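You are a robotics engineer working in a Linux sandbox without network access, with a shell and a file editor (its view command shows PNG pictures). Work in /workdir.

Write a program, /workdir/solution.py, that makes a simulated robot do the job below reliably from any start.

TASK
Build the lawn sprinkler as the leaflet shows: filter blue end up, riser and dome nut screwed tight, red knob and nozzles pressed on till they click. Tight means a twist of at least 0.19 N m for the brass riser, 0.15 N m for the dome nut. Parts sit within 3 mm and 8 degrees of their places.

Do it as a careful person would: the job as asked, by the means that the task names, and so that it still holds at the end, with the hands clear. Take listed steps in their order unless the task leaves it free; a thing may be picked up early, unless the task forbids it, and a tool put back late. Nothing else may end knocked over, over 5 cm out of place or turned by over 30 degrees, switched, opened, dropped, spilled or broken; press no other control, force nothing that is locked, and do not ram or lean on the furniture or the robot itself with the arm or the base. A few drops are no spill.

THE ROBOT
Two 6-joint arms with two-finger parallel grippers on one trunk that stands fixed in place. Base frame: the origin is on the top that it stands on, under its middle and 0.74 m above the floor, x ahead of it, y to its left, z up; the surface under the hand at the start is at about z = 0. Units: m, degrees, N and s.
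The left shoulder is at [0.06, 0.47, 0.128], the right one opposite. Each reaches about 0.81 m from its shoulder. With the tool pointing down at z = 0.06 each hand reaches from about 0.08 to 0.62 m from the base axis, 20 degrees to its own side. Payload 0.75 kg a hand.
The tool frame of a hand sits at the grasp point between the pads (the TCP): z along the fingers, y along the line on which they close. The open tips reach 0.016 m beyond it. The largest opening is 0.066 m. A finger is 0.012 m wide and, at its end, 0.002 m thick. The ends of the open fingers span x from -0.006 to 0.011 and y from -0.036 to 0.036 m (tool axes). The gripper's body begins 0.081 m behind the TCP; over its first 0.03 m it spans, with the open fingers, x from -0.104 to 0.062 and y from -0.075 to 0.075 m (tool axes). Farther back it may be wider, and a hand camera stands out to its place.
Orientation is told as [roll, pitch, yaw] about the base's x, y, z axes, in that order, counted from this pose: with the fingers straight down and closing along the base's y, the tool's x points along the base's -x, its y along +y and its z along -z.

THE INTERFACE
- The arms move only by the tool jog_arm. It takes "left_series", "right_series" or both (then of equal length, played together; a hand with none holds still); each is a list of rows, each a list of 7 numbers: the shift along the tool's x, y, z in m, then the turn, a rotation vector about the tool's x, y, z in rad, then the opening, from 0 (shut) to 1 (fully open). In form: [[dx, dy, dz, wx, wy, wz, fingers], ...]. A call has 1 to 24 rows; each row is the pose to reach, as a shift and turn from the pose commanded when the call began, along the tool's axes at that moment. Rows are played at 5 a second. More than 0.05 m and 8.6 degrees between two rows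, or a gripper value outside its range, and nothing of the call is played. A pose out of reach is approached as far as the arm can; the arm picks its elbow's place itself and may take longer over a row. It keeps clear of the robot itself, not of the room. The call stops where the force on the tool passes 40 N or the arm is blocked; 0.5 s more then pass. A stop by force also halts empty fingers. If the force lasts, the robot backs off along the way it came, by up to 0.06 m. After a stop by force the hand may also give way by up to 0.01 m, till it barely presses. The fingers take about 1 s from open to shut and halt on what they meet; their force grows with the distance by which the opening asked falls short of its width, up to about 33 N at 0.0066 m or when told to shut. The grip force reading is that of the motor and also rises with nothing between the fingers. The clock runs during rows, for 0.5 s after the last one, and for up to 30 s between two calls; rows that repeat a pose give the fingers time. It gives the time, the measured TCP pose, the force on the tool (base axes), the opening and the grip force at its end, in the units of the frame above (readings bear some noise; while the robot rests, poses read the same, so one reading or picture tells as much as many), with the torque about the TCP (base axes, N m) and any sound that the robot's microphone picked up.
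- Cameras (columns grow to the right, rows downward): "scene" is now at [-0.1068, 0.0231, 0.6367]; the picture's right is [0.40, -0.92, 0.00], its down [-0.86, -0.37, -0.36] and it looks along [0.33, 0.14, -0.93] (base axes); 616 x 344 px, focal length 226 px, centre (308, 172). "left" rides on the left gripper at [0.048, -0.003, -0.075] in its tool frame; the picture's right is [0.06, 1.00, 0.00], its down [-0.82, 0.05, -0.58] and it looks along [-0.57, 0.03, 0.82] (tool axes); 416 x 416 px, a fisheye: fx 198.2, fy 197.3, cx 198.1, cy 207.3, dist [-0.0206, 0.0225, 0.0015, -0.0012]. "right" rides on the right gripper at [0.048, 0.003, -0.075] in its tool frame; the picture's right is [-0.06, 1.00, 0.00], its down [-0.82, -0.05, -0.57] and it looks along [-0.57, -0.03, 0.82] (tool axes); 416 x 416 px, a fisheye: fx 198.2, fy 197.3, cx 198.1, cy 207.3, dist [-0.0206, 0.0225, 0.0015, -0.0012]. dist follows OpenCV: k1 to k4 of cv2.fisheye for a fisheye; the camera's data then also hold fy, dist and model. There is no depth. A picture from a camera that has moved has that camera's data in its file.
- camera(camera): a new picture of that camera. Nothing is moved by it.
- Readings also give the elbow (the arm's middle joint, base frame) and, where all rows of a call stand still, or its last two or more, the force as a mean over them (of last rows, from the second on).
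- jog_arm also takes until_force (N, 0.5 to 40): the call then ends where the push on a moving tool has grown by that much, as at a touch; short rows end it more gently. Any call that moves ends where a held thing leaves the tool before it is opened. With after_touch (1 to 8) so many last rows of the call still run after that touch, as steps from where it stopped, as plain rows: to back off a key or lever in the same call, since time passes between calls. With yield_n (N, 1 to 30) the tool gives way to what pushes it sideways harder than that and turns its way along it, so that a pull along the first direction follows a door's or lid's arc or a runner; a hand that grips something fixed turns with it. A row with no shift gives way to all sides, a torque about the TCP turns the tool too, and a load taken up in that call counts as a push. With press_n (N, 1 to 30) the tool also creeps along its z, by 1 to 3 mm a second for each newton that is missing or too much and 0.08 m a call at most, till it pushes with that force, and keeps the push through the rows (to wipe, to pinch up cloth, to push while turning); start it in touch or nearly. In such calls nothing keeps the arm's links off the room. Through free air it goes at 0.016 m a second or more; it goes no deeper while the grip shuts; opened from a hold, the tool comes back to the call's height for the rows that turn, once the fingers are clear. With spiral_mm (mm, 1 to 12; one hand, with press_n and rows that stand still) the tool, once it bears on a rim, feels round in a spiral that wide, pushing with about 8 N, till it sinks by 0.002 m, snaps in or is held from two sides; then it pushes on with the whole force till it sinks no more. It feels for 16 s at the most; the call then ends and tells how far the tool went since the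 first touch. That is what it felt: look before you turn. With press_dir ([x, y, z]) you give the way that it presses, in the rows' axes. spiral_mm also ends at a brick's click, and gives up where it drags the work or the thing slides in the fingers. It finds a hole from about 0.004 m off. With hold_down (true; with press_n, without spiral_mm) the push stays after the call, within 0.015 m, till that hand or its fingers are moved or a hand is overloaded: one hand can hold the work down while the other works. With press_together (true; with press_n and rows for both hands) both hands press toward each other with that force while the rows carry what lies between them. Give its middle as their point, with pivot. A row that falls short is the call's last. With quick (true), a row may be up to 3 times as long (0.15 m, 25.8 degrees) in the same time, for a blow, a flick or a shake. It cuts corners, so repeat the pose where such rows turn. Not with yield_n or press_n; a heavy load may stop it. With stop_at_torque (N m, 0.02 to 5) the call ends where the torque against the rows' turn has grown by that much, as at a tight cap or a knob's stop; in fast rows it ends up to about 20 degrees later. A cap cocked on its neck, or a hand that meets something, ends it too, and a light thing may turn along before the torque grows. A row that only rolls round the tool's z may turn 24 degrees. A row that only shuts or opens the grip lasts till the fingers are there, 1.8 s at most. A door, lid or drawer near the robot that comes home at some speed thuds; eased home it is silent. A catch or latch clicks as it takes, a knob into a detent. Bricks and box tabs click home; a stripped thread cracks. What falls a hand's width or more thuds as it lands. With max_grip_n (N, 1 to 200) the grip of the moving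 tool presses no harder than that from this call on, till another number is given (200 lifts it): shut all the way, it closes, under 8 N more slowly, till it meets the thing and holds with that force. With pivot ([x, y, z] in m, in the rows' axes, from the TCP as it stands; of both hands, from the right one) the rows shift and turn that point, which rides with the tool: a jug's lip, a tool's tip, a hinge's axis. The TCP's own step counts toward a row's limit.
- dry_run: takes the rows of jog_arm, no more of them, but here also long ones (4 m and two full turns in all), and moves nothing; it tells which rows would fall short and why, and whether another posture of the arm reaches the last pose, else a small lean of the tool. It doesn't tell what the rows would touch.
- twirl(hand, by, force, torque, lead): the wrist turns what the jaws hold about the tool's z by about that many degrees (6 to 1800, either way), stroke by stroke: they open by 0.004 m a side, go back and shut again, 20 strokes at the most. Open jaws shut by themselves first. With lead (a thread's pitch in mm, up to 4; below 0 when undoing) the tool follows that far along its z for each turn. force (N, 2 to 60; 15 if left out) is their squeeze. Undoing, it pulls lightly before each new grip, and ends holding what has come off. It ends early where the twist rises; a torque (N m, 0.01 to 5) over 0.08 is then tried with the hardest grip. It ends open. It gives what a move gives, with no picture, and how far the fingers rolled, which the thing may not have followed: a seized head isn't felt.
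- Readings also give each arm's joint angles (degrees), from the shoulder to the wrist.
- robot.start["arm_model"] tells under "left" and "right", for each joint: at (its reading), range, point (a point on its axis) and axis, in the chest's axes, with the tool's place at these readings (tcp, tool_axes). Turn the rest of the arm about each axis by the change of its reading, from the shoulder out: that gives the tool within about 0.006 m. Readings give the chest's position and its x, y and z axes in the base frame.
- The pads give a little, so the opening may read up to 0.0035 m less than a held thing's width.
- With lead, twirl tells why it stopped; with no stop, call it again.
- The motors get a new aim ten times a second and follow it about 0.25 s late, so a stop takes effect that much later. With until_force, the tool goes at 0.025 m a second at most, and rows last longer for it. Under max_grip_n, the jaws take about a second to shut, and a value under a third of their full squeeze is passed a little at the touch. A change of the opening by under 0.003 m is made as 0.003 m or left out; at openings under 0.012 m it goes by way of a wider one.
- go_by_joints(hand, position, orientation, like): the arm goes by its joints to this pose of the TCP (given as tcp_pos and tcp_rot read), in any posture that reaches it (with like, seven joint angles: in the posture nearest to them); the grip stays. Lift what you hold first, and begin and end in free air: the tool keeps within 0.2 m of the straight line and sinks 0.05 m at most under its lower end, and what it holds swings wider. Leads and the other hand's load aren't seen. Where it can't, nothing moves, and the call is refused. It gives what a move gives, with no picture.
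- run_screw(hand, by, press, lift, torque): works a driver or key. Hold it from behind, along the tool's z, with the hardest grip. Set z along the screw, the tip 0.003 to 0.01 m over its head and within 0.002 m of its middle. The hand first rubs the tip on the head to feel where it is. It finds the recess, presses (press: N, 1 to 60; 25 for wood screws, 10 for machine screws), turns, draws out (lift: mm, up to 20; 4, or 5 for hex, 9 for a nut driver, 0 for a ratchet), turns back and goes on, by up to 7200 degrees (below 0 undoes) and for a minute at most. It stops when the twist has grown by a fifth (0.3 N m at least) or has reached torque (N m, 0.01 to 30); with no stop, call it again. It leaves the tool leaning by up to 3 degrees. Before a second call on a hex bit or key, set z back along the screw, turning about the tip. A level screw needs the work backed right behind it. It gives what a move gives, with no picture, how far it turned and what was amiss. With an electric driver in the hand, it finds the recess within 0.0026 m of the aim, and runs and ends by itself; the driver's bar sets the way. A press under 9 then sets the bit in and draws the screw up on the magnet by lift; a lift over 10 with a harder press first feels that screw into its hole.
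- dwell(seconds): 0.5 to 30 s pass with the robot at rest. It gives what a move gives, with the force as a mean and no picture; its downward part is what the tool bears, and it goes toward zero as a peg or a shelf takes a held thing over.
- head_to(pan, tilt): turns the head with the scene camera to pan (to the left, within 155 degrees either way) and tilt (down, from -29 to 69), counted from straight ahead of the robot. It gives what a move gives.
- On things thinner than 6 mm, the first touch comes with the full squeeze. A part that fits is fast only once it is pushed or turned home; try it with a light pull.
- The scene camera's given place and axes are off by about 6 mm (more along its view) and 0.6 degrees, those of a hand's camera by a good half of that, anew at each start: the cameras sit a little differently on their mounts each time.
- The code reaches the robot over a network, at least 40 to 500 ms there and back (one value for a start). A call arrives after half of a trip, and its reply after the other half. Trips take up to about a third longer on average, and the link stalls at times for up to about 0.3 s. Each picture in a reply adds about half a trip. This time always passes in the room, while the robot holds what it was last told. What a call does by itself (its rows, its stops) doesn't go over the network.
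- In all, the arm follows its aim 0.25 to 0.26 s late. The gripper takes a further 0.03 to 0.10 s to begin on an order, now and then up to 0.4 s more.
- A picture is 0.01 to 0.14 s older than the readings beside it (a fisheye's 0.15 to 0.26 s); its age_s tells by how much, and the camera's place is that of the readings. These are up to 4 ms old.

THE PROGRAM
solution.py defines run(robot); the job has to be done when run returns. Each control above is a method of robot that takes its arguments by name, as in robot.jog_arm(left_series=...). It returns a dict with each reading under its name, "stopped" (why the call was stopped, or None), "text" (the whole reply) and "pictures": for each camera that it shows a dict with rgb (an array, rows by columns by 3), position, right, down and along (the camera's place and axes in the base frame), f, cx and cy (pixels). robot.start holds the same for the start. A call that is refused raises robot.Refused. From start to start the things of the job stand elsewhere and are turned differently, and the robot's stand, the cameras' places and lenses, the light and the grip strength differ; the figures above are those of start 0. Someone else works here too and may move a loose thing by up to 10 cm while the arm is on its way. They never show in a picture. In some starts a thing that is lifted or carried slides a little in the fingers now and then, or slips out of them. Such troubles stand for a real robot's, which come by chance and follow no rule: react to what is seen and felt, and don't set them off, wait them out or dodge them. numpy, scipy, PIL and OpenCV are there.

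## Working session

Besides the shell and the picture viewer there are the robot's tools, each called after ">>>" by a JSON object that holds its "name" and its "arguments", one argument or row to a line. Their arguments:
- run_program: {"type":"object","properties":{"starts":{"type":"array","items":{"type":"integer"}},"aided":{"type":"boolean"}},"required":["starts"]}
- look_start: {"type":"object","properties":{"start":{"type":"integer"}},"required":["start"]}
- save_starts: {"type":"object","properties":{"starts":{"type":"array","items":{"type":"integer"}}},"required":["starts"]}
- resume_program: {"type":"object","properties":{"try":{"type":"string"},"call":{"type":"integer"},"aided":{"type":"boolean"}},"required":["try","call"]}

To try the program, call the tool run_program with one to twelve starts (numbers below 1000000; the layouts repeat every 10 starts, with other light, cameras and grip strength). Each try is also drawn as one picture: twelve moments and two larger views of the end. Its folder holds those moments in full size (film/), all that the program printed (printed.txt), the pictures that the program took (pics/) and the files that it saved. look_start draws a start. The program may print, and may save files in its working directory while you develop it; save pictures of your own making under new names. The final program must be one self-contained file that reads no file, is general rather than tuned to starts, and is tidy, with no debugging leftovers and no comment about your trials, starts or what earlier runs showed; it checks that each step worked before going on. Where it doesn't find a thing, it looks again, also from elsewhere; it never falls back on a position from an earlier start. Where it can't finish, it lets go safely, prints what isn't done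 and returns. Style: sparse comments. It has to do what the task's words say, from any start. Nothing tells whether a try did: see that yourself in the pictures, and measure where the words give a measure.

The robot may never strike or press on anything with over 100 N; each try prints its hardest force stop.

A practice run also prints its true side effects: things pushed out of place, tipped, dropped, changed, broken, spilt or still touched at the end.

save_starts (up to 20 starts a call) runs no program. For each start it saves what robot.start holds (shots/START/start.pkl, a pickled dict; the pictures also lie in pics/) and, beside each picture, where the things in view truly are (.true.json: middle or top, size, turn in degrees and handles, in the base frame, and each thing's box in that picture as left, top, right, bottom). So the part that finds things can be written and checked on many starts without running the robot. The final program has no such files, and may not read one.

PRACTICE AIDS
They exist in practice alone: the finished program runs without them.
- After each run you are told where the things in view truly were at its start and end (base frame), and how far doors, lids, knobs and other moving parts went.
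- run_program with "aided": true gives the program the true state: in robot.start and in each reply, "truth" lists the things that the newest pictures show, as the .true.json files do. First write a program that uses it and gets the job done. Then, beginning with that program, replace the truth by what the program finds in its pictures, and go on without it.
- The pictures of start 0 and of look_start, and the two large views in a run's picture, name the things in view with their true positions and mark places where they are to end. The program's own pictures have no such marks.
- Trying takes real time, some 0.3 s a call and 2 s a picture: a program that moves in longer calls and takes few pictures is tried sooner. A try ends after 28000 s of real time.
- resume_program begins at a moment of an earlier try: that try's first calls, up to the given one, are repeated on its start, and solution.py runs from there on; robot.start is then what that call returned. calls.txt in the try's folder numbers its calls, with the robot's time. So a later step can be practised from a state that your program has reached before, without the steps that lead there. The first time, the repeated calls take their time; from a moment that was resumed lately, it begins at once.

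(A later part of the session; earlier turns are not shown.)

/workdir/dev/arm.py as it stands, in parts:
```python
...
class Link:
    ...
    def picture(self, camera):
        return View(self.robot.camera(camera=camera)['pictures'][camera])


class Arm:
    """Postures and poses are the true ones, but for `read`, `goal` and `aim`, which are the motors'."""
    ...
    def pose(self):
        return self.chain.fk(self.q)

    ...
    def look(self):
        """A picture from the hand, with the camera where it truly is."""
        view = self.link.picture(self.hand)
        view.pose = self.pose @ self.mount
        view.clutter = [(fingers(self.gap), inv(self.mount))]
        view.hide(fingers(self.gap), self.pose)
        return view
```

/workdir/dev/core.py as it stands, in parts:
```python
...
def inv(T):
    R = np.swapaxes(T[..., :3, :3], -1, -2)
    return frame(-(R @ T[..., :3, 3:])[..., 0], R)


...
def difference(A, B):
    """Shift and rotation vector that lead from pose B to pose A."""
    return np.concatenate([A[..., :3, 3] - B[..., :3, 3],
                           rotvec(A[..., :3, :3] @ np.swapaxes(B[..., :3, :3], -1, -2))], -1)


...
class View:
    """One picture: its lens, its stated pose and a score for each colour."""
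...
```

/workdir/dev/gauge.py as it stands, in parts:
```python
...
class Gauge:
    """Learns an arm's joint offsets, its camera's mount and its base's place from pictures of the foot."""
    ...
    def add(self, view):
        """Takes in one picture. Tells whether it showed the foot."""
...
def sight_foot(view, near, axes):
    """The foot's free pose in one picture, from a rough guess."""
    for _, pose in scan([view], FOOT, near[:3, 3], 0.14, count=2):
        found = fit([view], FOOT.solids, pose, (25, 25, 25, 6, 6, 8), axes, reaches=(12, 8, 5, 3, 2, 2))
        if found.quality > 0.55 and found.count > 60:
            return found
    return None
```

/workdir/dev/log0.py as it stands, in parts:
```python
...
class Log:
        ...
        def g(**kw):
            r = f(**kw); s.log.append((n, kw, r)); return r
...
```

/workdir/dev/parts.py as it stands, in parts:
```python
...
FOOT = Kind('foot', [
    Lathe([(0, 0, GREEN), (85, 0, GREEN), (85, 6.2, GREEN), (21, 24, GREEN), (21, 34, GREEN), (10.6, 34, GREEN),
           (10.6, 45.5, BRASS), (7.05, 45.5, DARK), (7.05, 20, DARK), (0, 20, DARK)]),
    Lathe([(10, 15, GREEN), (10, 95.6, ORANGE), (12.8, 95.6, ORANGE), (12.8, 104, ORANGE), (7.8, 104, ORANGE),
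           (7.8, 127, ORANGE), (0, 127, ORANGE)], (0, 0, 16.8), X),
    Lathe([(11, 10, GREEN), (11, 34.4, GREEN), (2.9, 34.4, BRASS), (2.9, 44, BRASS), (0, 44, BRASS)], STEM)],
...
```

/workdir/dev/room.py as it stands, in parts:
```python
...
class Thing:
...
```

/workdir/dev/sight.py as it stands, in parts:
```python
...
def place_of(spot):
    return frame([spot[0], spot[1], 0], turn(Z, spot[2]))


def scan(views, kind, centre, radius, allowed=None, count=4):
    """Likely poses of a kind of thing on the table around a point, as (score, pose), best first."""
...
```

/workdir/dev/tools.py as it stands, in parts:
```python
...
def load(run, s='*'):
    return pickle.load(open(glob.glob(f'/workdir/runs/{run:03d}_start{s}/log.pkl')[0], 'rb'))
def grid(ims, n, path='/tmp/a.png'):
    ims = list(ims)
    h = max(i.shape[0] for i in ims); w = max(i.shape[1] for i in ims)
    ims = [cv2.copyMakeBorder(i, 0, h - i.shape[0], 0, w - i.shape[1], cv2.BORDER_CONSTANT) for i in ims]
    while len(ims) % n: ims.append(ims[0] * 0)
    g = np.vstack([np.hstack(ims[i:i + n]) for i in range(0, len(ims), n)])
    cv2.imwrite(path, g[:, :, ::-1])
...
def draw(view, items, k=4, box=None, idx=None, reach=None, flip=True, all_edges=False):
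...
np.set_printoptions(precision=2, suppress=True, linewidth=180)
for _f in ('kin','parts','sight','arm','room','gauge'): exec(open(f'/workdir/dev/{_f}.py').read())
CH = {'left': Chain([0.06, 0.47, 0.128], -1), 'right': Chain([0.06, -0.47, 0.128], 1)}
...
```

>>> {"name": "run_program", "arguments": {
  "starts": [10,17,14],
  "aided": true
}}

```text
start 10: the program ran to its end; ended at 189 s after 151 calls; force stops 0; side effects: none; picture: runs/016_start10/film.png
truly, at the start (base frame, m): sprinkler foot middle [0.157, 0.073, 0.023], turned -90.0 degrees; water filter middle [0.09, -0.241, 0.018], turned -89.0 degrees; nylon bush middle [0.354, -0.164, 0.018], turned 108.0 degrees; nylon bush middle [0.339, -0.117, 0.018], turned 108.0 degrees; sprinkler rotor middle [0.313, 0.336, 0.016], turned -76.0 degrees; brass riser middle [0.03, -0.11, 0.013], turned -17.0 degrees; spray nozzle middle [0.278, 0.195, 0.008], turned -6.0 degrees; spray nozzle middle [0.196, 0.524, 0.008], turned 153.0 degrees; spray nozzle middle [0.201, 0.211, 0.008], turned 16.0 degrees; dome nut middle [0.346, 0.085, 0.012], turned -105.0 degrees; flow knob middle [0.216, -0.259, 0.008], turned -132.0 degrees; parts board middle [0.338, -0.115, 0.01], turned 108.0 degrees
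truly, at the end (base frame, m): sprinkler foot middle [0.157, 0.073, 0.023], turned -90.0 degrees; water filter middle [0.09, -0.241, 0.018], turned -89.0 degrees; nylon bush middle [0.354, -0.164, 0.018], turned 108.0 degrees; nylon bush middle [0.339, -0.117, 0.018], turned 108.0 degrees; sprinkler rotor middle [0.313, 0.336, 0.016], turned -76.0 degrees; brass riser middle [0.03, -0.11, 0.013], turned -17.0 degrees; spray nozzle middle [0.278, 0.195, 0.008], turned -6.0 degrees; spray nozzle middle [0.196, 0.524, 0.008], turned 153.0 degrees; spray nozzle middle [0.201, 0.211, 0.008], turned 16.0 degrees; dome nut middle [0.346, 0.085, 0.012], turned -105.0 degrees; flow knob middle [0.216, -0.259, 0.008], turned -132.0 degrees; parts board middle [0.338, -0.115, 0.01], turned 108.0 degrees
0 [1.6 0.6 1.3 0.7 1.3 0.3 0.4 0.2 0.5 0.3] -1.3 [ 0.5  0.2 -0.3]
1 [0.6 0.3 0.4 0.6 0.8 0.8 0.2 0.3 0.3 0.2] -4.8 [0.4 0.3 0.1]
0.5 [0.4 0.6 0.8 0.3 0.1 0.2 0.1 0.5 0.1 0.4] -1.3 [-0.5 -0.3  0.1]
skip (0.2, 0.2, 0.1)
0 [0.3 0.5 0.3 0.9 1.9 0.2 1.  1.7 1.  1.1] -2.2 [ 0.5  0.2 -0.1]
1 [0.5 0.4 0.8 1.3 0.4 1.3 1.6 0.5 0.2 0.2] -5.1 [ 0.3  0.2 -0.2]
0.5 [0.9 0.2 0.8 1.  1.3 0.7 0.4 1.1 1.3 1.3] -2.9 [ 0.2 -0.2 -0.2]
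0 [1.  0.4 0.2 0.8 0.7 0.6 0.1 0.7 1.1 0.7] -1.3 [-0.  -0.2  0. ]
1 [0.7 0.7 1.2 1.2 1.3 0.5 0.8 1.4 1.6 0.7] -9.0 [0.5 0.3 0.1]
0.5 [0.8 0.6 0.9 0.9 0.5 0.1 0.7 1.  0.5 0.9] -4.1 [ 0.1 -0.1 -0. ]
0 [1.4 1.1 0.8 0.8 0.6 0.6 0.4 0.3 0.2 0.3] 0.1 [-0.4 -0.6 -0.4]
1 [0.7 0.7 1.1 1.7 1.7 2.  2.3 2.9 0.8 1.6] -17.5 [-0.4 -0.4  0. ]
0.5 [1.2 0.5 0.1 0.5 0.6 0.6 0.3 0.2 0.2 0.8] 0.6 [-0.4 -0.5  0. ]

start 17: the program ran to its end; ended at 201 s after 151 calls; force stops 0; side effects: none; picture: runs/016_start17/film.png
truly, at the start (base frame, m): sprinkler foot middle [0.302, -0.095, 0.023], turned 24.0 degrees; water filter middle [0.163, -0.352, 0.018], turned 169.0 degrees; nylon bush middle [0.219, -0.385, 0.018], turned 84.0 degrees; nylon bush middle [0.225, -0.335, 0.018], turned 84.0 degrees; sprinkler rotor middle [0.068, 0.188, 0.016], turned 74.0 degrees; brass riser middle [0.076, -0.098, 0.013], turned 77.0 degrees; spray nozzle middle [0.219, 0.138, 0.008], turned -140.0 degrees; spray nozzle middle [0.127, 0.073, 0.008], turned 66.0 degrees; spray nozzle middle [0.203, 0.298, 0.008], turned 24.0 degrees; dome nut middle [0.252, -0.472, 0.012], turned 35.0 degrees; flow knob middle [0.299, -0.384, 0.008], turned 164.0 degrees; parts board middle [0.225, -0.333, 0.01], turned 84.0 degrees
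truly, at the end (base frame, m): sprinkler foot middle [0.302, -0.095, 0.023], turned 24.0 degrees; water filter middle [0.163, -0.352, 0.018], turned 169.0 degrees; nylon bush middle [0.219, -0.385, 0.018], turned 84.0 degrees; nylon bush middle [0.225, -0.335, 0.018], turned 84.0 degrees; sprinkler rotor middle [0.068, 0.188, 0.016], turned 74.0 degrees; brass riser middle [0.076, -0.098, 0.013], turned 77.0 degrees; spray nozzle middle [0.219, 0.138, 0.008], turned -140.0 degrees; spray nozzle middle [0.127, 0.073, 0.008], turned 66.0 degrees; spray nozzle middle [0.203, 0.298, 0.008], turned 24.0 degrees; dome nut middle [0.252, -0.472, 0.012], turned 35.0 degrees; flow knob middle [0.299, -0.384, 0.008], turned 164.0 degrees
0 [0.3 0.1 0.3 0.1 0.2 0.1 0.5 0.6 0.4 0.3] -1.7 [-0.1 -0.1  0.1]
1 [1.6 0.7 0.8 0.9 0.8 0.7 0.2 0.9 1.3 0.3] -7.7 [ 0.6  0.3 -0.2]
0.5 [0.4 0.4 0.5 0.4 0.6 0.4 0.3 0.2 0.9 0.3] -3.2 [ 0.4  0.5 -0.3]
skip (0.2, 0.2, 0.1)
0 [0.3 0.5 1.3 0.3 0.9 1.3 0.4 0.8 0.6 0.9] -1.9 [ 0.1  0.2 -0.4]
1 [0.7 0.5 0.2 0.4 0.9 1.3 1.1 1.  1.7 1.9] -6.1 [ 0.1  0.4 -0.5]
0.5 [0.5 0.9 0.7 0.5 0.3 0.6 1.1 1.2 1.3 0.3] -3.7 [-0.  -0.2 -0.3]
0 [1.  0.6 0.8 0.4 0.4 0.6 0.8 0.1 0.1 0.2] -2.1 [ 0.1 -0.  -0. ]
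1 [1.5 0.4 0.1 0.6 0.7 0.7 0.2 0.9 0.2 0.8] -5.5 [-0.  -0.4  0. ]
0.5 [0.9 0.5 0.5 0.4 0.4 0.7 0.8 0.8 0.8 0.8] -4.4 [-0.1 -0.2 -0.2]
0 [1.1 0.8 0.5 0.7 0.3 0.3 0.5 0.5 0.5 0.8] -0.4 [-0.4 -0.5  0.2]
1 [1.6 0.7 0.2 0.4 0.5 1.  0.4 0.3 0.6 0.6] 0.0 [-0.4 -0.6  0.1]
0.5 [0.6 0.5 0.7 0.6 0.3 0.1 0.4 0.4 0.6 0.8] -3.5 [0.3 0.4 0.1]

start 14: the program ran to its end; ended at 217 s after 151 calls; force stops 0; side effects: none; picture: runs/016_start14/film.png
truly, at the start (base frame, m): sprinkler foot middle [0.418, 0.098, 0.023], turned 34.0 degrees; water filter middle [0.279, 0.137, 0.007], turned -26.0 degrees; nylon bush middle [0.22, -0.199, 0.018], turned 35.0 degrees; nylon bush middle [0.261, -0.17, 0.018], turned 35.0 degrees; sprinkler rotor middle [0.5, 0.338, 0.016], turned 36.0 degrees; brass riser middle [0.278, -0.008, 0.013], turned -57.0 degrees; spray nozzle middle [0.43, -0.111, 0.008], turned 7.0 degrees; spray nozzle middle [0.658, 0.294, 0.008], turned -145.0 degrees; spray nozzle middle [0.662, 0.212, 0.008], turned 27.0 degrees; dome nut middle [0.176, -0.021, 0.012], turned 37.0 degrees; flow knob middle [0.191, 0.107, 0.008], turned -102.0 degrees; parts board middle [0.263, -0.169, 0.01], turned 35.0 degrees
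truly, at the end (base frame, m): sprinkler foot middle [0.418, 0.098, 0.023], turned 34.0 degrees; water filter middle [0.279, 0.137, 0.007], turned -26.0 degrees; nylon bush middle [0.22, -0.199, 0.018], turned 35.0 degrees; nylon bush middle [0.261, -0.17, 0.018], turned 35.0 degrees; sprinkler rotor middle [0.5, 0.338, 0.016], turned 36.0 degrees; brass riser middle [0.278, -0.008, 0.013], turned -57.0 degrees; spray nozzle middle [0.43, -0.111, 0.008], turned 7.0 degrees; spray nozzle middle [0.658, 0.294, 0.008], turned -145.0 degrees; spray nozzle middle [0.662, 0.212, 0.008], turned 27.0 degrees; dome nut middle [0.176, -0.021, 0.012], turned 37.0 degrees; flow knob middle [0.191, 0.107, 0.008], turned -102.0 degrees; parts board middle [0.263, -0.169, 0.01], turned 35.0 degrees
0 [0.3 0.4 0.2 0.5 0.4 0.2 0.6 0.6 0.3 1. ] -2.8 [-0.1  0.1 -0.1]
1 [0.4 0.9 0.8 0.7 0.4 0.7 0.3 0.4 0.4 0.4] -5.0 [ 0.3  0.1 -0.1]
0.5 [1.  0.4 0.1 0.4 0.2 0.1 0.6 0.4 0.  0.5] -3.6 [ 0.1  0.  -0.2]
skip (0.2, 0.2, 0.1)
0 [0.6 0.2 0.3 1.1 0.6 0.7 1.8 0.6 0.8 1. ] -2.0 [ 0.3  0.5 -0.2]
1 [0.4 0.2 0.6 1.1 0.7 0.1 1.5 0.9 1.2 1. ] -9.5 [0.3 0.1 0.2]
0.5 [1.5 0.8 0.2 0.4 1.  0.4 0.7 1.1 0.9 0.7] -4.7 [ 0.5  0.5 -0.3]
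0 [0.1 0.6 0.4 0.5 0.4 0.7 0.3 0.2 1.1 0.5] -2.1 [-0.2 -0.1  0.3]
1 [0.4 0.6 1.1 1.3 0.5 1.  0.9 0.2 0.7 0.9] -3.9 [-0.3 -0.2 -0.1]
0.5 [0.5 0.6 0.5 0.5 0.1 0.5 0.9 0.8 0.2 0.5] -3.2 [ 0.  -0.2  0.4]
0 [1.4 0.9 0.2 0.8 0.7 0.6 0.4 0.4 0.3 0.2] -0.5 [-0.2 -0.3 -0. ]
1 [0.5 1.1 1.3 0.8 0.7 0.8 0.7 0.4 0.4 0.2] -3.3 [ 0.5  0.6 -0.3]
0.5 [0.9 0.4 0.7 0.1 0.1 0.5 0.1 0.1 0.8 0. ] 1.1 [-0.2 -0.2  0.2]
```

```bash
cd /workdir; cat > /tmp/c1.py <<'E'
import sys,time; sys.path.insert(0,'/workdir/dev')
from tools import *
L=load(12)
class FL:
    def picture(s,c): return View(s.pic)
ims=[]
foot=Thing(FOOT,place_of([0.16,0.10,-90]))
for h in ('left','right'):
    l=FL(); l.reading=L[0][2]; a=Arm(l,h); g=Gauge(a,foot)
    for i,e in enumerate(L):
        if e[0]=='note' and e[1].get('hand')==h and e[1]['tag'] in('high','low'):
            l.reading=L[i-1][2]; l.pic=L[i+1][2]['pictures'][h]
            v=a.look(); t=time.time(); c=scan([v],FOOT,foot.pose[:3,3],0.14,count=2); t1=time.time()-t
            f=sight_foot(v,foot.pose,v.pose[:3,:3])
            if f: print(h,i,[round(x[0],2) for x in c],round(f.quality,2),f.count,difference(f.pose,foot.pose)*np.repeat([1000,57.3],3),round(t1,1),round(time.time()-t-t1,1))
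            if f and abs(difference(f.pose,foot.pose)[5])>0.15 or not f: ims.append(draw(v,[(FOOT.solids,inv(v.pose)@(f or foot).pose)],1))
            else: g.add(v)
    print(g.x[:6],g.misfit)
grid(ims,4)
E
python3 /tmp/c1.py
```

```text
left 27 [np.float64(0.57), np.float64(0.56)] 0.57 128 [-12.17  -4.23   3.15   0.44  -0.77 162.55] 0.3 0.3
left 31 [np.float64(0.93), np.float64(0.91)] 0.94 298 [-2.3   5.64  5.65  3.31  0.28  1.3 ] 0.4 0.4
left 34 [np.float64(0.66), np.float64(0.63)] 0.61 199 [   4.82    3.73   -1.17   -2.15    0.76 -160.1 ] 0.3 0.3
left 37 [np.float64(0.9), np.float64(0.79)] 0.8 304 [ 2.76 -3.07  1.47 -1.45  0.15  0.29] 0.4 0.5
left 40 [np.float64(0.84), np.float64(0.7)] 0.56 316 [ -0.9    0.38  -0.73   0.67  -0.84 153.82] 0.4 0.4
left 44 [np.float64(0.88), np.float64(0.78)] 0.84 349 [-1.74  0.09 -0.64  0.41  0.77 -0.6 ] 0.4 0.4
left 47 [np.float64(0.8), np.float64(0.8)] 0.77 251 [-0.52  0.13 -0.72  0.07  0.41 -0.29] 0.4 0.4
left 50 [np.float64(0.71), np.float64(0.7)] 0.71 223 [ 0.22  1.32 -1.83  0.1   0.27  0.48] 0.3 0.3
left 53 [np.float64(0.93), np.float64(0.84)] 0.86 313 [ 0.24 -0.43 -0.57  0.2   0.3  -0.37] 0.4 0.4
[-0.    0.19  0.17  0.6  -1.49 -3.83] 0.9875123540658679
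right 86 [np.float64(0.83), np.float64(0.81)] 0.76 157 [-29.59   5.04  10.01  -0.9    3.04   1.13] 0.4 0.4
right 90 [np.float64(0.77), np.float64(0.68)] 0.85 253 [ 0.97 -0.65 -8.04  1.24  0.42 -1.78] 0.3 0.3
right 93 [np.float64(0.73), np.float64(0.66)] 0.84 156 [-1.09 -2.2  -0.73  0.27 -0.01 23.82] 0.3 0.3
right 97 [np.float64(0.95), np.float64(0.78)] 0.87 321 [-0.05  1.39  0.92  0.03 -0.05  0.1 ] 0.4 0.5
right 100 [np.float64(0.95), np.float64(0.75)] 0.88 304 [-1.14  0.47  0.71  0.06  0.07  0.33] 0.4 0.4
right 103 [np.float64(0.79), np.float64(0.74)] 0.6 305 [-0.22  0.05  0.15 -0.09 -0.19 92.04] 0.4 0.5
right 106 [np.float64(0.89), np.float64(0.82)] 0.64 264 [ -0.51   0.15   0.08   0.01  -0.69 156.85] 0.4 0.4
right 109 [np.float64(0.88), np.float64(0.8)] 0.63 284 [ -0.79   0.1    0.56  -0.21  -0.42 157.77] 0.4 0.4
right 112 [np.float64(0.92), np.float64(0.77)] 0.86 290 [-0.63  0.78  0.07  0.04  0.16  0.11] 0.4 0.4
[ 0.01  0.39  0.01 -3.24 -0.85  0.31] 0.7633031043343395
```

View /tmp/a.png

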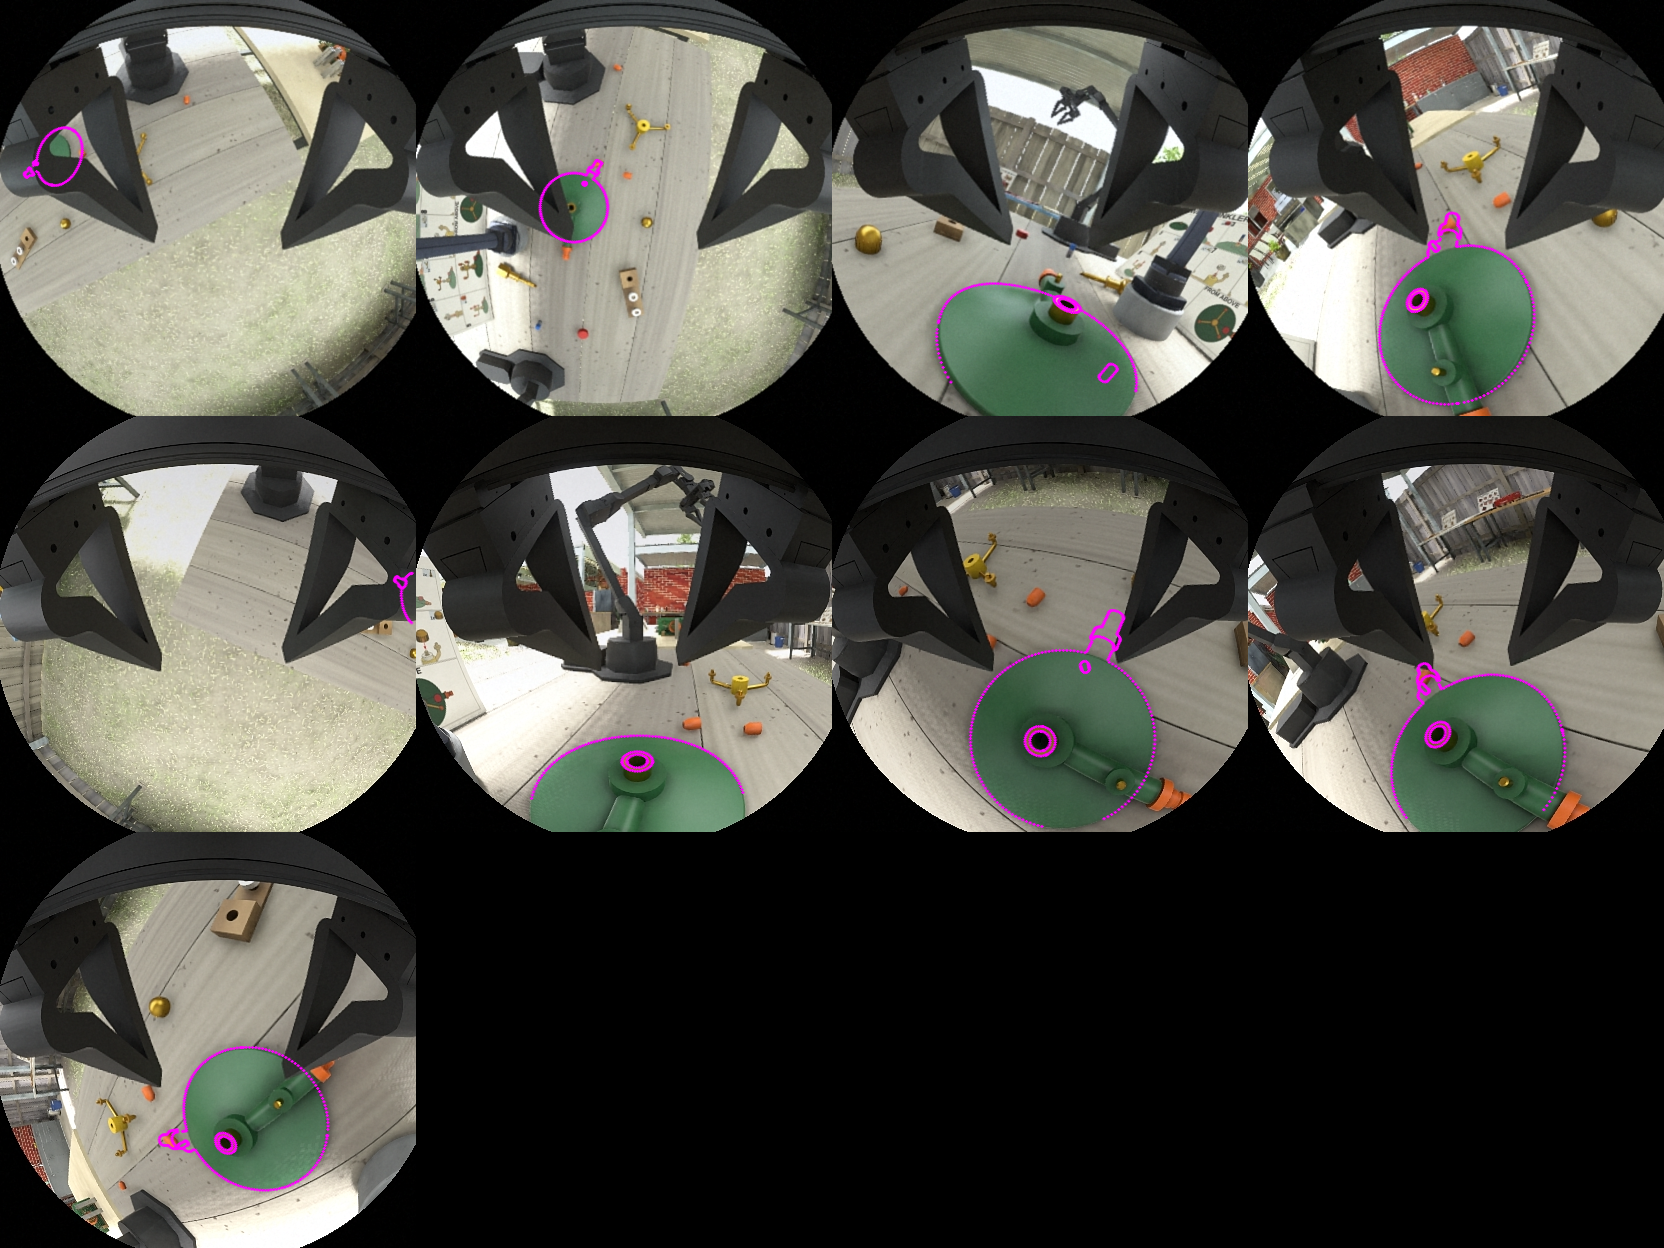

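```bash
cd /workdir/dev; wc -l *.py; cat mk.sh; cat core.py kin.py
```

```text
  181 arm.py
   29 arm0.py
   33 base0.py
  346 core.py
   12 e1.py
   23 e2.py
   26 e3.py
   41 e4.py
   38 e5.py
   38 e6.py
   15 e7.py
   47 e8.py
   23 e9.py
   97 gauge.py
   81 kin.py
   16 log0.py
  129 parts.py
  134 room.py
  140 sight.py
   79 tools.py
 1528 total
#!/bin/bash
cd /workdir/dev; cat core.py kin.py parts.py sight.py arm.py room.py gauge.py "$@" log0.py > ../solution.py; cd ..; python3 -c "import solution"; date
from collections import namedtuple
from copy import copy
from functools import cached_property, partial

import cv2
import numpy as np
from scipy.optimize import least_squares
from scipy.spatial import ConvexHull
from scipy.spatial.transform import Rotation as Rot

X, Y, Z = np.eye(3)
DOWN = np.diag([-1.0, 1.0, -1.0])
MM = 0.001


# ---------------------------------------------------------------- geometry

def unit(v):
    v = np.asarray(v, float)
    return v / np.maximum(np.linalg.norm(v, axis=-1, keepdims=True), 1e-12)


def turn(axis, degrees):
    return Rot.from_rotvec(unit(axis) * np.radians(degrees)).as_matrix()


def rotvec(R):
    return Rot.from_matrix(R).as_rotvec()


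def frame(p=(0, 0, 0), R=np.eye(3)):
    T = np.zeros(np.broadcast_shapes(np.shape(p)[:-1], np.shape(R)[:-2]) + (4, 4))
    T[..., :3, :3], T[..., :3, 3], T[..., 3, 3] = R, p, 1
    return T


def inv(T):
    R = np.swapaxes(T[..., :3, :3], -1, -2)
    return frame(-(R @ T[..., :3, 3:])[..., 0], R)


def apply(T, P):
    return np.asarray(P) @ T[:3, :3].T + T[:3, 3]


def shifted(T, d):
    return frame(T[..., :3, 3] + d, T[..., :3, :3])


def difference(A, B):
    """Shift and rotation vector that lead from pose B to pose A."""
    return np.concatenate([A[..., :3, 3] - B[..., :3, 3],
                           rotvec(A[..., :3, :3] @ np.swapaxes(B[..., :3, :3], -1, -2))], -1)


def twist(x):
    return frame(x[:3], Rot.from_rotvec(x[3:]).as_matrix())


def angle(a, b):
    return float(np.degrees(np.arccos(np.clip(unit(a) @ unit(b), -1, 1))))


def align(a, b):
    n = np.cross(a, b)
    if np.linalg.norm(n) < 1e-9:
        return np.eye(3) if np.dot(a, b) > 0 else turn(np.cross(a, [0.3, 0.5, 0.81]), 180)
    return turn(n, angle(a, b))


def heading(degrees):
    return np.array([np.cos(np.radians(degrees)), np.sin(np.radians(degrees)), 0.0 * degrees])


def bearing(v):
    return float(np.degrees(np.arctan2(v[1], v[0])))


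def wrap(degrees, period=360.0):
    return (degrees + period / 2) % period - period / 2


# ---------------------------------------------------------------- pictures

TABLE, GREEN, BRASS, RED, ORANGE, BLUE, WHITE, WOOD, DARK, GREY = range(10)


def ramp(v, lo, hi):
    return np.clip((v - lo) / (hi - lo), 0, 1)


class View:
    """One picture: its lens, its stated pose and a score for each colour."""

    def __init__(self, pic):
        self.pose = frame(pic['position'], Rot.from_matrix(np.column_stack(
            [pic['right'], pic['down'], pic['along']])).as_matrix())
        self.f = np.array([pic['f'], pic.get('fy', pic['f'])], float)
        self.c = np.array([pic['cx'], pic['cy']], float) - 0.5
        self.dist = np.array(pic['dist'], float) if pic.get('model') == 'fisheye' else None
        self.rgb = np.asarray(pic['rgb'], np.float32)
        self.size = np.array(self.rgb.shape[1::-1])
        self.colour = self._scores(cv2.GaussianBlur(self.rgb, (0, 0), 0.6))
        self.free = np.ones(self.rgb.shape[:2], np.float32)
        self.clutter = []

    def hide(self, solids, pose):
        """Leaves out of any search what these solids cover."""
        px = np.stack(np.meshgrid(*[np.arange(n // 2) * 2 + 0.5 for n in self.size]), -1)
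        hit = np.isfinite(cast([(solids, inv(self.pose) @ pose)], self.rays(px).reshape(-1, 3))[0])
        cover = cv2.dilate(hit.reshape(px.shape[:2]).astype(np.float32), np.ones((3, 3)))
        self.free *= 1 - cv2.resize(cover, tuple(self.size))

    @staticmethod
    def _scores(rgb):
        r, g, b = np.moveaxis(0.65 * np.log((rgb + 8) / (285 - rgb)), 2, 0)
        top = rgb.max(2)
        sample = np.stack([r - g, g - b], -1)[(rgb.min(2) > 55) & (top < 245)][::5]
        neutral = np.array([0.09, 0.19])
        for reach in (0.25, 0.18, 0.1, 0.1):
            near = np.linalg.norm(sample - neutral, axis=1) < reach
            if near.sum() > 50:
                neutral = np.median(sample[near], axis=0)
        rg, gb = r - g - neutral[0], g - b - neutral[1]
        hue, sat = np.degrees(np.arctan2(gb, rg)), np.hypot(rg, gb)
        s = np.zeros(rgb.shape[:2] + (10,), np.float32)
        s[..., GREEN] = ramp(-rg, 0.08, 0.3) * ramp(gb, -0.2, -0.05)
        s[..., BLUE] = ramp(-gb, 0.18, 0.45) * ramp(-rg, 0.02, 0.2)
        s[..., BRASS] = ramp(gb, 0.17, 0.55) * ramp(hue, 46, 58) * ramp(-hue, -108, -96)
        s[..., RED] = ramp(rg, 0.25, 0.7) * ramp(-hue, -15, -6) * ramp(hue, -50, -30)
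        s[..., ORANGE] = ramp(rg, 0.18, 0.55) * ramp(hue, 4, 13) * ramp(-hue, -52, -40)
        s[..., WOOD] = ramp(sat, 0.07, 0.18) * ramp(-sat, -0.7, -0.45) * ramp(hue, 15, 30) * ramp(-hue, -80, -62)
        plain = ramp(-sat, -0.36, -0.16)
        lit = top[(top > 60) & (sat < 0.2)]
        level = top / (np.median(lit) if len(lit) else 150)
        s[..., DARK] = ramp(-level, -0.55, -0.35) * ramp(-sat, -0.55, -0.3)
        s[..., WHITE] = plain * np.maximum(0.5 + 1.5 * np.log(level + 0.01), 0)
        s[..., TABLE] = s[..., GREY] = plain * (1 - s[..., DARK])
        return s

    def project(self, P):
        """Pixels of points given in the camera's own frame."""
        P = np.asarray(P, float)
        if self.dist is None:
            return P[..., :2] / np.maximum(P[..., 2:], 1e-6) * self.f + self.c
        r = np.maximum(np.hypot(P[..., 0], P[..., 1]), 1e-12)
        return P[..., :2] * (self._bend(np.arctan2(r, P[..., 2])) / r)[..., None] * self.f + self.c

    def _bend(self, t):
        k, u = self.dist, t * t
        return t * (1 + u * (k[0] + u * (k[1] + u * (k[2] + u * k[3]))))

    def rays(self, px):
        q = (np.asarray(px, float) - self.c) / self.f
        if self.dist is None:
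            return unit(np.concatenate([q, np.ones_like(q[..., :1])], -1))
        r = np.maximum(np.linalg.norm(q, axis=-1), 1e-12)
        t = np.minimum(r, 1.6)
        for _ in range(5):
            t = t * np.minimum(r, 1.6) / self._bend(t)
        return np.concatenate([q * (np.sin(t) / r)[..., None], np.cos(t)[..., None]], -1)

    def inside(self, px, margin=3):
        ok = np.all((px > margin) & (px < self.size - 1 - margin), -1)
        if self.dist is not None:
            ok &= np.linalg.norm(px - self.c, axis=-1) < 205 - margin
        return ok

    def sample(self, image, px):
        px = np.asarray(px, np.float32)
        x0 = np.clip(np.floor(px[..., 0]).astype(int), 0, self.size[0] - 2)
        y0 = np.clip(np.floor(px[..., 1]).astype(int), 0, self.size[1] - 2)
        a, b = np.clip(px[..., 0] - x0, 0, 1), np.clip(px[..., 1] - y0, 0, 1)
        if image.ndim == 3:
            a, b = a[..., None], b[..., None]
        return ((image[y0, x0] * (1 - a) + image[y0, x0 + 1] * a) * (1 - b)
                + (image[y0 + 1, x0] * (1 - a) + image[y0 + 1, x0 + 1] * a) * b)


# ---------------------------------------------------------------- solids

class Lathe:
    """A solid of revolution; the profile lists (radius, height, colour of the next face) in mm."""

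    def __init__(self, profile, at=(0, 0, 0), axis=Z, traced=True):
        self.T = frame(np.array(at, float) * MM, align(Z, axis))
        p = np.array([q[:2] for q in profile], float) * MM
        self.r0, self.z0, self.r1, self.z1 = p[:-1, 0], p[:-1, 1], p[1:, 0], p[1:, 1]
        self.colours = np.array([q[2] for q in profile[:-1]])
        self.rims = p[p[:, 0] > 0]
        self.traced = traced
        self.centre = np.array([0, 0, (p[:, 1].min() + p[:, 1].max()) / 2])
        self.reach = np.hypot(p[:, 0], p[:, 1] - self.centre[2]).max()

    def cast(self, o, d):
        dz = np.where(np.abs(d[:, 2:]) < 1e-9, 1e-9, d[:, 2:])
        flat = np.abs(self.z1 - self.z0) < 1e-7
        k = (self.r1 - self.r0) / np.where(flat, 1, self.z1 - self.z0)
        ro = self.r0 + k * (o[2] - self.z0)
        dd, od, oo = (d[:, :2] ** 2).sum(1, keepdims=True), d[:, :2] @ o[:2, None], o[:2] @ o[:2]
        a, b, c = dd - (k * dz) ** 2, od - ro * k * dz, oo - ro ** 2
        a = np.where(np.abs(a) < 1e-12, 1e-12, a)
        disc = b * b - a * c
        root = np.sqrt(np.maximum(disc, 0))
        best = np.full(a.shape, np.inf)
        for t in ((-b - root) / a, (-b + root) / a):
            z = o[2] + t * dz
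            ok = ~flat & (disc > 0) & (t > 0) & ((z - self.z0) * (z - self.z1) <= 0)
            best = np.where(ok, np.minimum(best, t), best)
        t = (self.z0 - o[2]) / dz
        r = np.sqrt(np.maximum(oo + 2 * t * od + t * t * dd, 0))
        best = np.where(flat & (t > 0) & ((r - self.r0) * (r - self.r1) <= 0), t, best)
        face = best.argmin(1)
        return best.min(1), self.colours[face]

    def contour(self, o, spacing):
        P, D = [], []
        for r, z in self.rims:
            a = np.linspace(0, 2 * np.pi, int(np.clip(2 * np.pi * r / spacing, 16, 150)), endpoint=False)
            P.append(np.column_stack([r * np.cos(a), r * np.sin(a), np.full(len(a), z)]))
            D.append(np.column_stack([-np.sin(a), np.cos(a), 0 * a]))
        for r0, z0, r1, z1 in zip(self.r0, self.z0, self.r1, self.z1):
            if abs(z1 - z0) < 1e-7:
                continue
            c = (r0 + (r1 - r0) / (z1 - z0) * (o[2] - z0)) / max(np.hypot(o[0], o[1]), 1e-9)
            if abs(c) >= 1:
                continue
            n = int(max(1, round(np.hypot(r1 - r0, z1 - z0) / spacing)))
            s = (np.arange(n)[:, None] + 0.5) / n
            for a in np.arctan2(o[1], o[0]) + np.arccos(c) * np.array([1, -1]):
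                e = np.array([np.cos(a), np.sin(a), 0])
                p0, p1 = r0 * e + z0 * Z, r1 * e + z1 * Z
                P.append(p0 + s * (p1 - p0))
                D.append(np.tile(unit(p1 - p0), (n, 1)))
        return np.vstack(P), np.vstack(D)


class Block:
    """A convex solid spanned by its corners, in mm."""

    def __init__(self, corners, colour, traced=True):
        pts = np.array(corners, float) * MM
        hull = ConvexHull(pts)
        self.T, self.colour, self.traced = np.eye(4), colour, traced
        self.planes = np.unique(hull.equations.round(7), axis=0)
        self.centre = pts.mean(0)
        self.reach = np.linalg.norm(pts - self.centre, axis=1).max()
        self.edges = []
        for i, (face, others) in enumerate(zip(hull.simplices, hull.neighbors)):
            for k, j in enumerate(others):
                if j > i and hull.equations[i, :3] @ hull.equations[j, :3] < 0.9999:
                    self.edges.append(pts[np.delete(face, k)])

    def cast(self, o, d):
        slope = d @ self.planes[:, :3].T
        t = -(self.planes[:, :3] @ o + self.planes[:, 3]) / np.where(np.abs(slope) < 1e-12, 1e-12, slope)
        enter = np.where(slope < 0, t, -np.inf).max(1)
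        leave = np.where(slope >= 0, t, np.inf).min(1)
        return np.where((enter < leave) & (enter > 0), enter, np.inf), np.full(len(d), self.colour)

    def contour(self, o, spacing):
        P, D = [], []
        for a, b in self.edges:
            n = int(np.clip(np.linalg.norm(b - a) / spacing, 1, 60))
            P.append(a + (np.arange(n)[:, None] + 0.5) / n * (b - a))
            D.append(np.tile(unit(b - a), (n, 1)))
        return np.vstack(P), np.vstack(D)


def cast(items, rays):
    """Depth, colour and item met by each ray; items are (solids, pose in the camera's frame)."""
    depth, colour, owner = np.full(len(rays), np.inf), np.full(len(rays), TABLE), np.full(len(rays), -1)
    for i, (solids, T) in enumerate(items):
        for solid in solids:
            A = T @ solid.T
            c = apply(A, solid.centre)
            near = np.flatnonzero(c @ c - np.maximum(rays @ c, 0) ** 2 < solid.reach ** 2)
            if len(near):
                t, col = solid.cast(inv(A)[:3, 3], rays[near] @ A[:3, :3])
                hit = t < depth[near]
                depth[near[hit]], colour[near[hit]], owner[near[hit]] = t[hit], col[hit], i
    return depth, colour, owner


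def outline(view, items, index, step=2.0):
    """Points of one item where the picture should change colour: place, normal and both colours."""
    solids, T = items[index]
    P, D = [], []
    for solid in solids:
        if solid.traced:
            A = T @ solid.T
            far = np.linalg.norm(apply(A, solid.centre))
            p, d = solid.contour(inv(A)[:3, 3], step * far / view.f[0])
            P.append(apply(A, p))
            D.append(d @ A[:3, :3].T)
    P, D = np.vstack(P), np.vstack(D)
    px = view.project(P)
    normal = unit(view.project(P + D * 1e-4) - px)[:, ::-1] * [1, -1]
    keep = view.inside(px) & (P[:, 2] > 0.005)
    P, px, normal = P[keep], px[keep], normal[keep]
    n = len(P)
    depth, colour, owner = (v.reshape(2, n) for v in cast(
        items, view.rays(np.vstack([px - 0.08 * normal, px + 0.08 * normal]))))
    far = np.linalg.norm(P, axis=1)
    keep = ((colour[0] != colour[1]) & (np.abs(depth.min(0) - far) < 0.025 * far)
            & (owner[depth.argmin(0), np.arange(n)] == index))
    P, px, normal, colour = P[keep], px[keep], normal[keep], colour[:, keep]
    wider = cast(items, view.rays(np.vstack([px - 1.8 * normal, px + 1.8 * normal])))[1].reshape(2, -1)
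    keep = (wider == colour).all(0)
    return P[keep], px[keep], normal[keep], colour[:, keep]


def find_edges(view, px, normal, colour, reach):
    """Offset along each normal to the best matching edge, and how good the match is."""
    pad = 4
    s = np.arange(-2 * reach - pad, 2 * reach + pad + 1) * 0.5
    line = px[:, None] + s[None, :, None] * normal[:, None]
    rgb = view.sample(view.rgb, line)
    scores = view.sample(view.colour, line)
    row = np.arange(len(px))
    a, b = scores[row, :, colour[0]], scores[row, :, colour[1]]
    n = len(s) - 2 * pad

    def at(v, k):
        return v[:, pad + k:pad + k + n]

    def before(v):
        return (at(v, -4) + at(v, -3)) / 2

    def after(v):
        return (at(v, 4) + at(v, 3)) / 2

    drop, rise = np.clip(before(a) - after(a), 0, 1), np.clip(after(b) - before(b), 0, 1)
    vague = np.isin(colour, (TABLE, GREY))
    match = np.where(vague[:1].T, rise * (0.4 + 0.6 * before(a)),
                     np.where(vague[1:].T, drop * (0.4 + 0.6 * after(b)), np.sqrt(drop * rise)))
    hidden = np.maximum(before(scores[..., DARK]), after(scores[..., DARK]))
    match *= np.where((colour == DARK).any(0)[:, None], 1, 1 - 0.9 * hidden)
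    slope = np.linalg.norm(at(rgb, 1) - at(rgb, -1), axis=2)
    merit = match * np.sqrt(slope) * (1 - 0.3 * (s[pad:-pad] / reach) ** 2)
    k = merit.argmax(1)
    window = rgb[row[:, None], k[:, None] + np.arange(2 * pad + 1)]
    lo, hi = window[:, :2].mean(1), window[:, -2:].mean(1)
    mix = np.einsum('nkc,nc->nk', window - lo[:, None], hi - lo) / (((hi - lo) ** 2).sum(1)[:, None] + 1e-6)
    offset = s[pad + k] - 0.5 * (np.clip(mix[:, 1:-1], -0.1, 1.1) - 0.5).sum(1)
    return offset, match[row, k]


# ---------------------------------------------------------------- the arm's kinematics

LIMITS = np.array([[-62, 74], [-98, 66], [24, 168], [-124, 124], [16, 119], [-166, 166]], float)
LINKS = np.array([[0, 0, 0], [0, 0, 0], [0.05955, 0, 0.3], [0, 0, 0.2], [0, 0, 0.1], [0, 0, 0.105]])
TOOL = 0.0948


def about(axis, degrees):
    a = np.radians(degrees)
    i, j, k = (2, 0, 1) if axis == 'y' else (0, 1, 2)
    R = np.zeros(np.shape(a) + (3, 3))
    R[..., i, i] = R[..., j, j] = np.cos(a)
    R[..., j, i], R[..., i, j], R[..., k, k] = np.sin(a), -np.sin(a), 1
    return R


class Chain:
    def __init__(self, shoulder, sense):
        self.shoulder, self.sense = np.array(shoulder, float), sense

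    def links(self, q):
        """Origins and axes of the six links, for one posture or for many."""
        q = np.asarray(q, float)
        p, R, points, axes = self.shoulder + np.zeros(q.shape[:-1] + (3,)), np.eye(3), [], []
        for j, kind in enumerate('zyyzyz'):
            p = p + R @ LINKS[j]
            R = R @ about(kind, q[..., j] * (1 if kind == 'y' else self.sense))
            points.append(p)
            axes.append(R)
        return points, axes

    def joints(self, q):
        """Points and axes of the six joints, and the tool's pose."""
        points, R = self.links(q)
        axes = [r[:, 1] if kind == 'y' else r[:, 2] * self.sense for r, kind in zip(R, 'zyyzyz')]
        return np.array(points), np.array(axes), frame(points[5] + R[5][:, 2] * TOOL, R[5])

    def fk(self, q):
        points, R = self.links(q)
        return frame(points[5] + R[5][..., 2] * TOOL, R[5])

    def jacobian(self, q, point=None):
        points, axes, T = self.joints(q)
        return np.vstack([np.cross(axes, (T[:3, 3] if point is None else point) - points).T, axes.T])

    def ik(self, T):
        """Joint angles for one pose or for many; not a number where it is out of reach."""
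        w = T[..., :3, 3] - T[..., :3, 2] * (TOOL + LINKS[5, 2]) - self.shoulder
        upper, fore = np.linalg.norm(LINKS[2]), LINKS[3, 2] + LINKS[4, 2]
        kink = np.arctan2(LINKS[2, 0], LINKS[2, 2])
        c = ((w * w).sum(-1) - upper ** 2 - fore ** 2) / (2 * upper * fore)
        bend, swing = np.arccos(np.clip(c, -1, 1)), np.arctan2(w[..., 1], w[..., 0])
        lift = (np.arctan2(np.hypot(w[..., 0], w[..., 1]), w[..., 2])
                - np.arctan2(fore * np.sin(bend), upper + fore * c) - kink)
        forearm = about('z', np.degrees(swing)) @ about('y', np.degrees(lift + bend + kink))
        W = np.swapaxes(forearm, -1, -2) @ T[..., :3, :3]
        q = np.stack([swing * self.sense, lift, bend + kink, np.arctan2(W[..., 1, 2], W[..., 0, 2]) * self.sense,
                      np.arccos(np.clip(W[..., 2, 2], -1, 1)),
                      np.arctan2(W[..., 2, 1], -W[..., 2, 0]) * self.sense], -1)
        return np.where(np.abs(c)[..., None] < 1, np.degrees(q), np.nan)


def leeway(q):
    """Degrees left to the nearest joint limit."""
    return np.nan_to_num(np.minimum(q - LIMITS[:, 0], LIMITS[:, 1] - q).min(-1), nan=-99)


def read_pose(reading, hand):
    return frame(reading[hand + '_tcp_pos'],
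                 Rot.from_euler('xyz', reading[hand + '_tcp_rot'], degrees=True).as_matrix() @ DOWN)


def read_joints(reading, hand):
    return np.delete(np.array(reading[hand + '_joint angles'], float), 2)


def grip_axes(azimuth, pitch=0.0):
    """Tool axes: the camera looks toward `azimuth`, and `pitch` swings the fingers that way."""
    return about('z', azimuth) @ about('y', -pitch) @ DOWN
```

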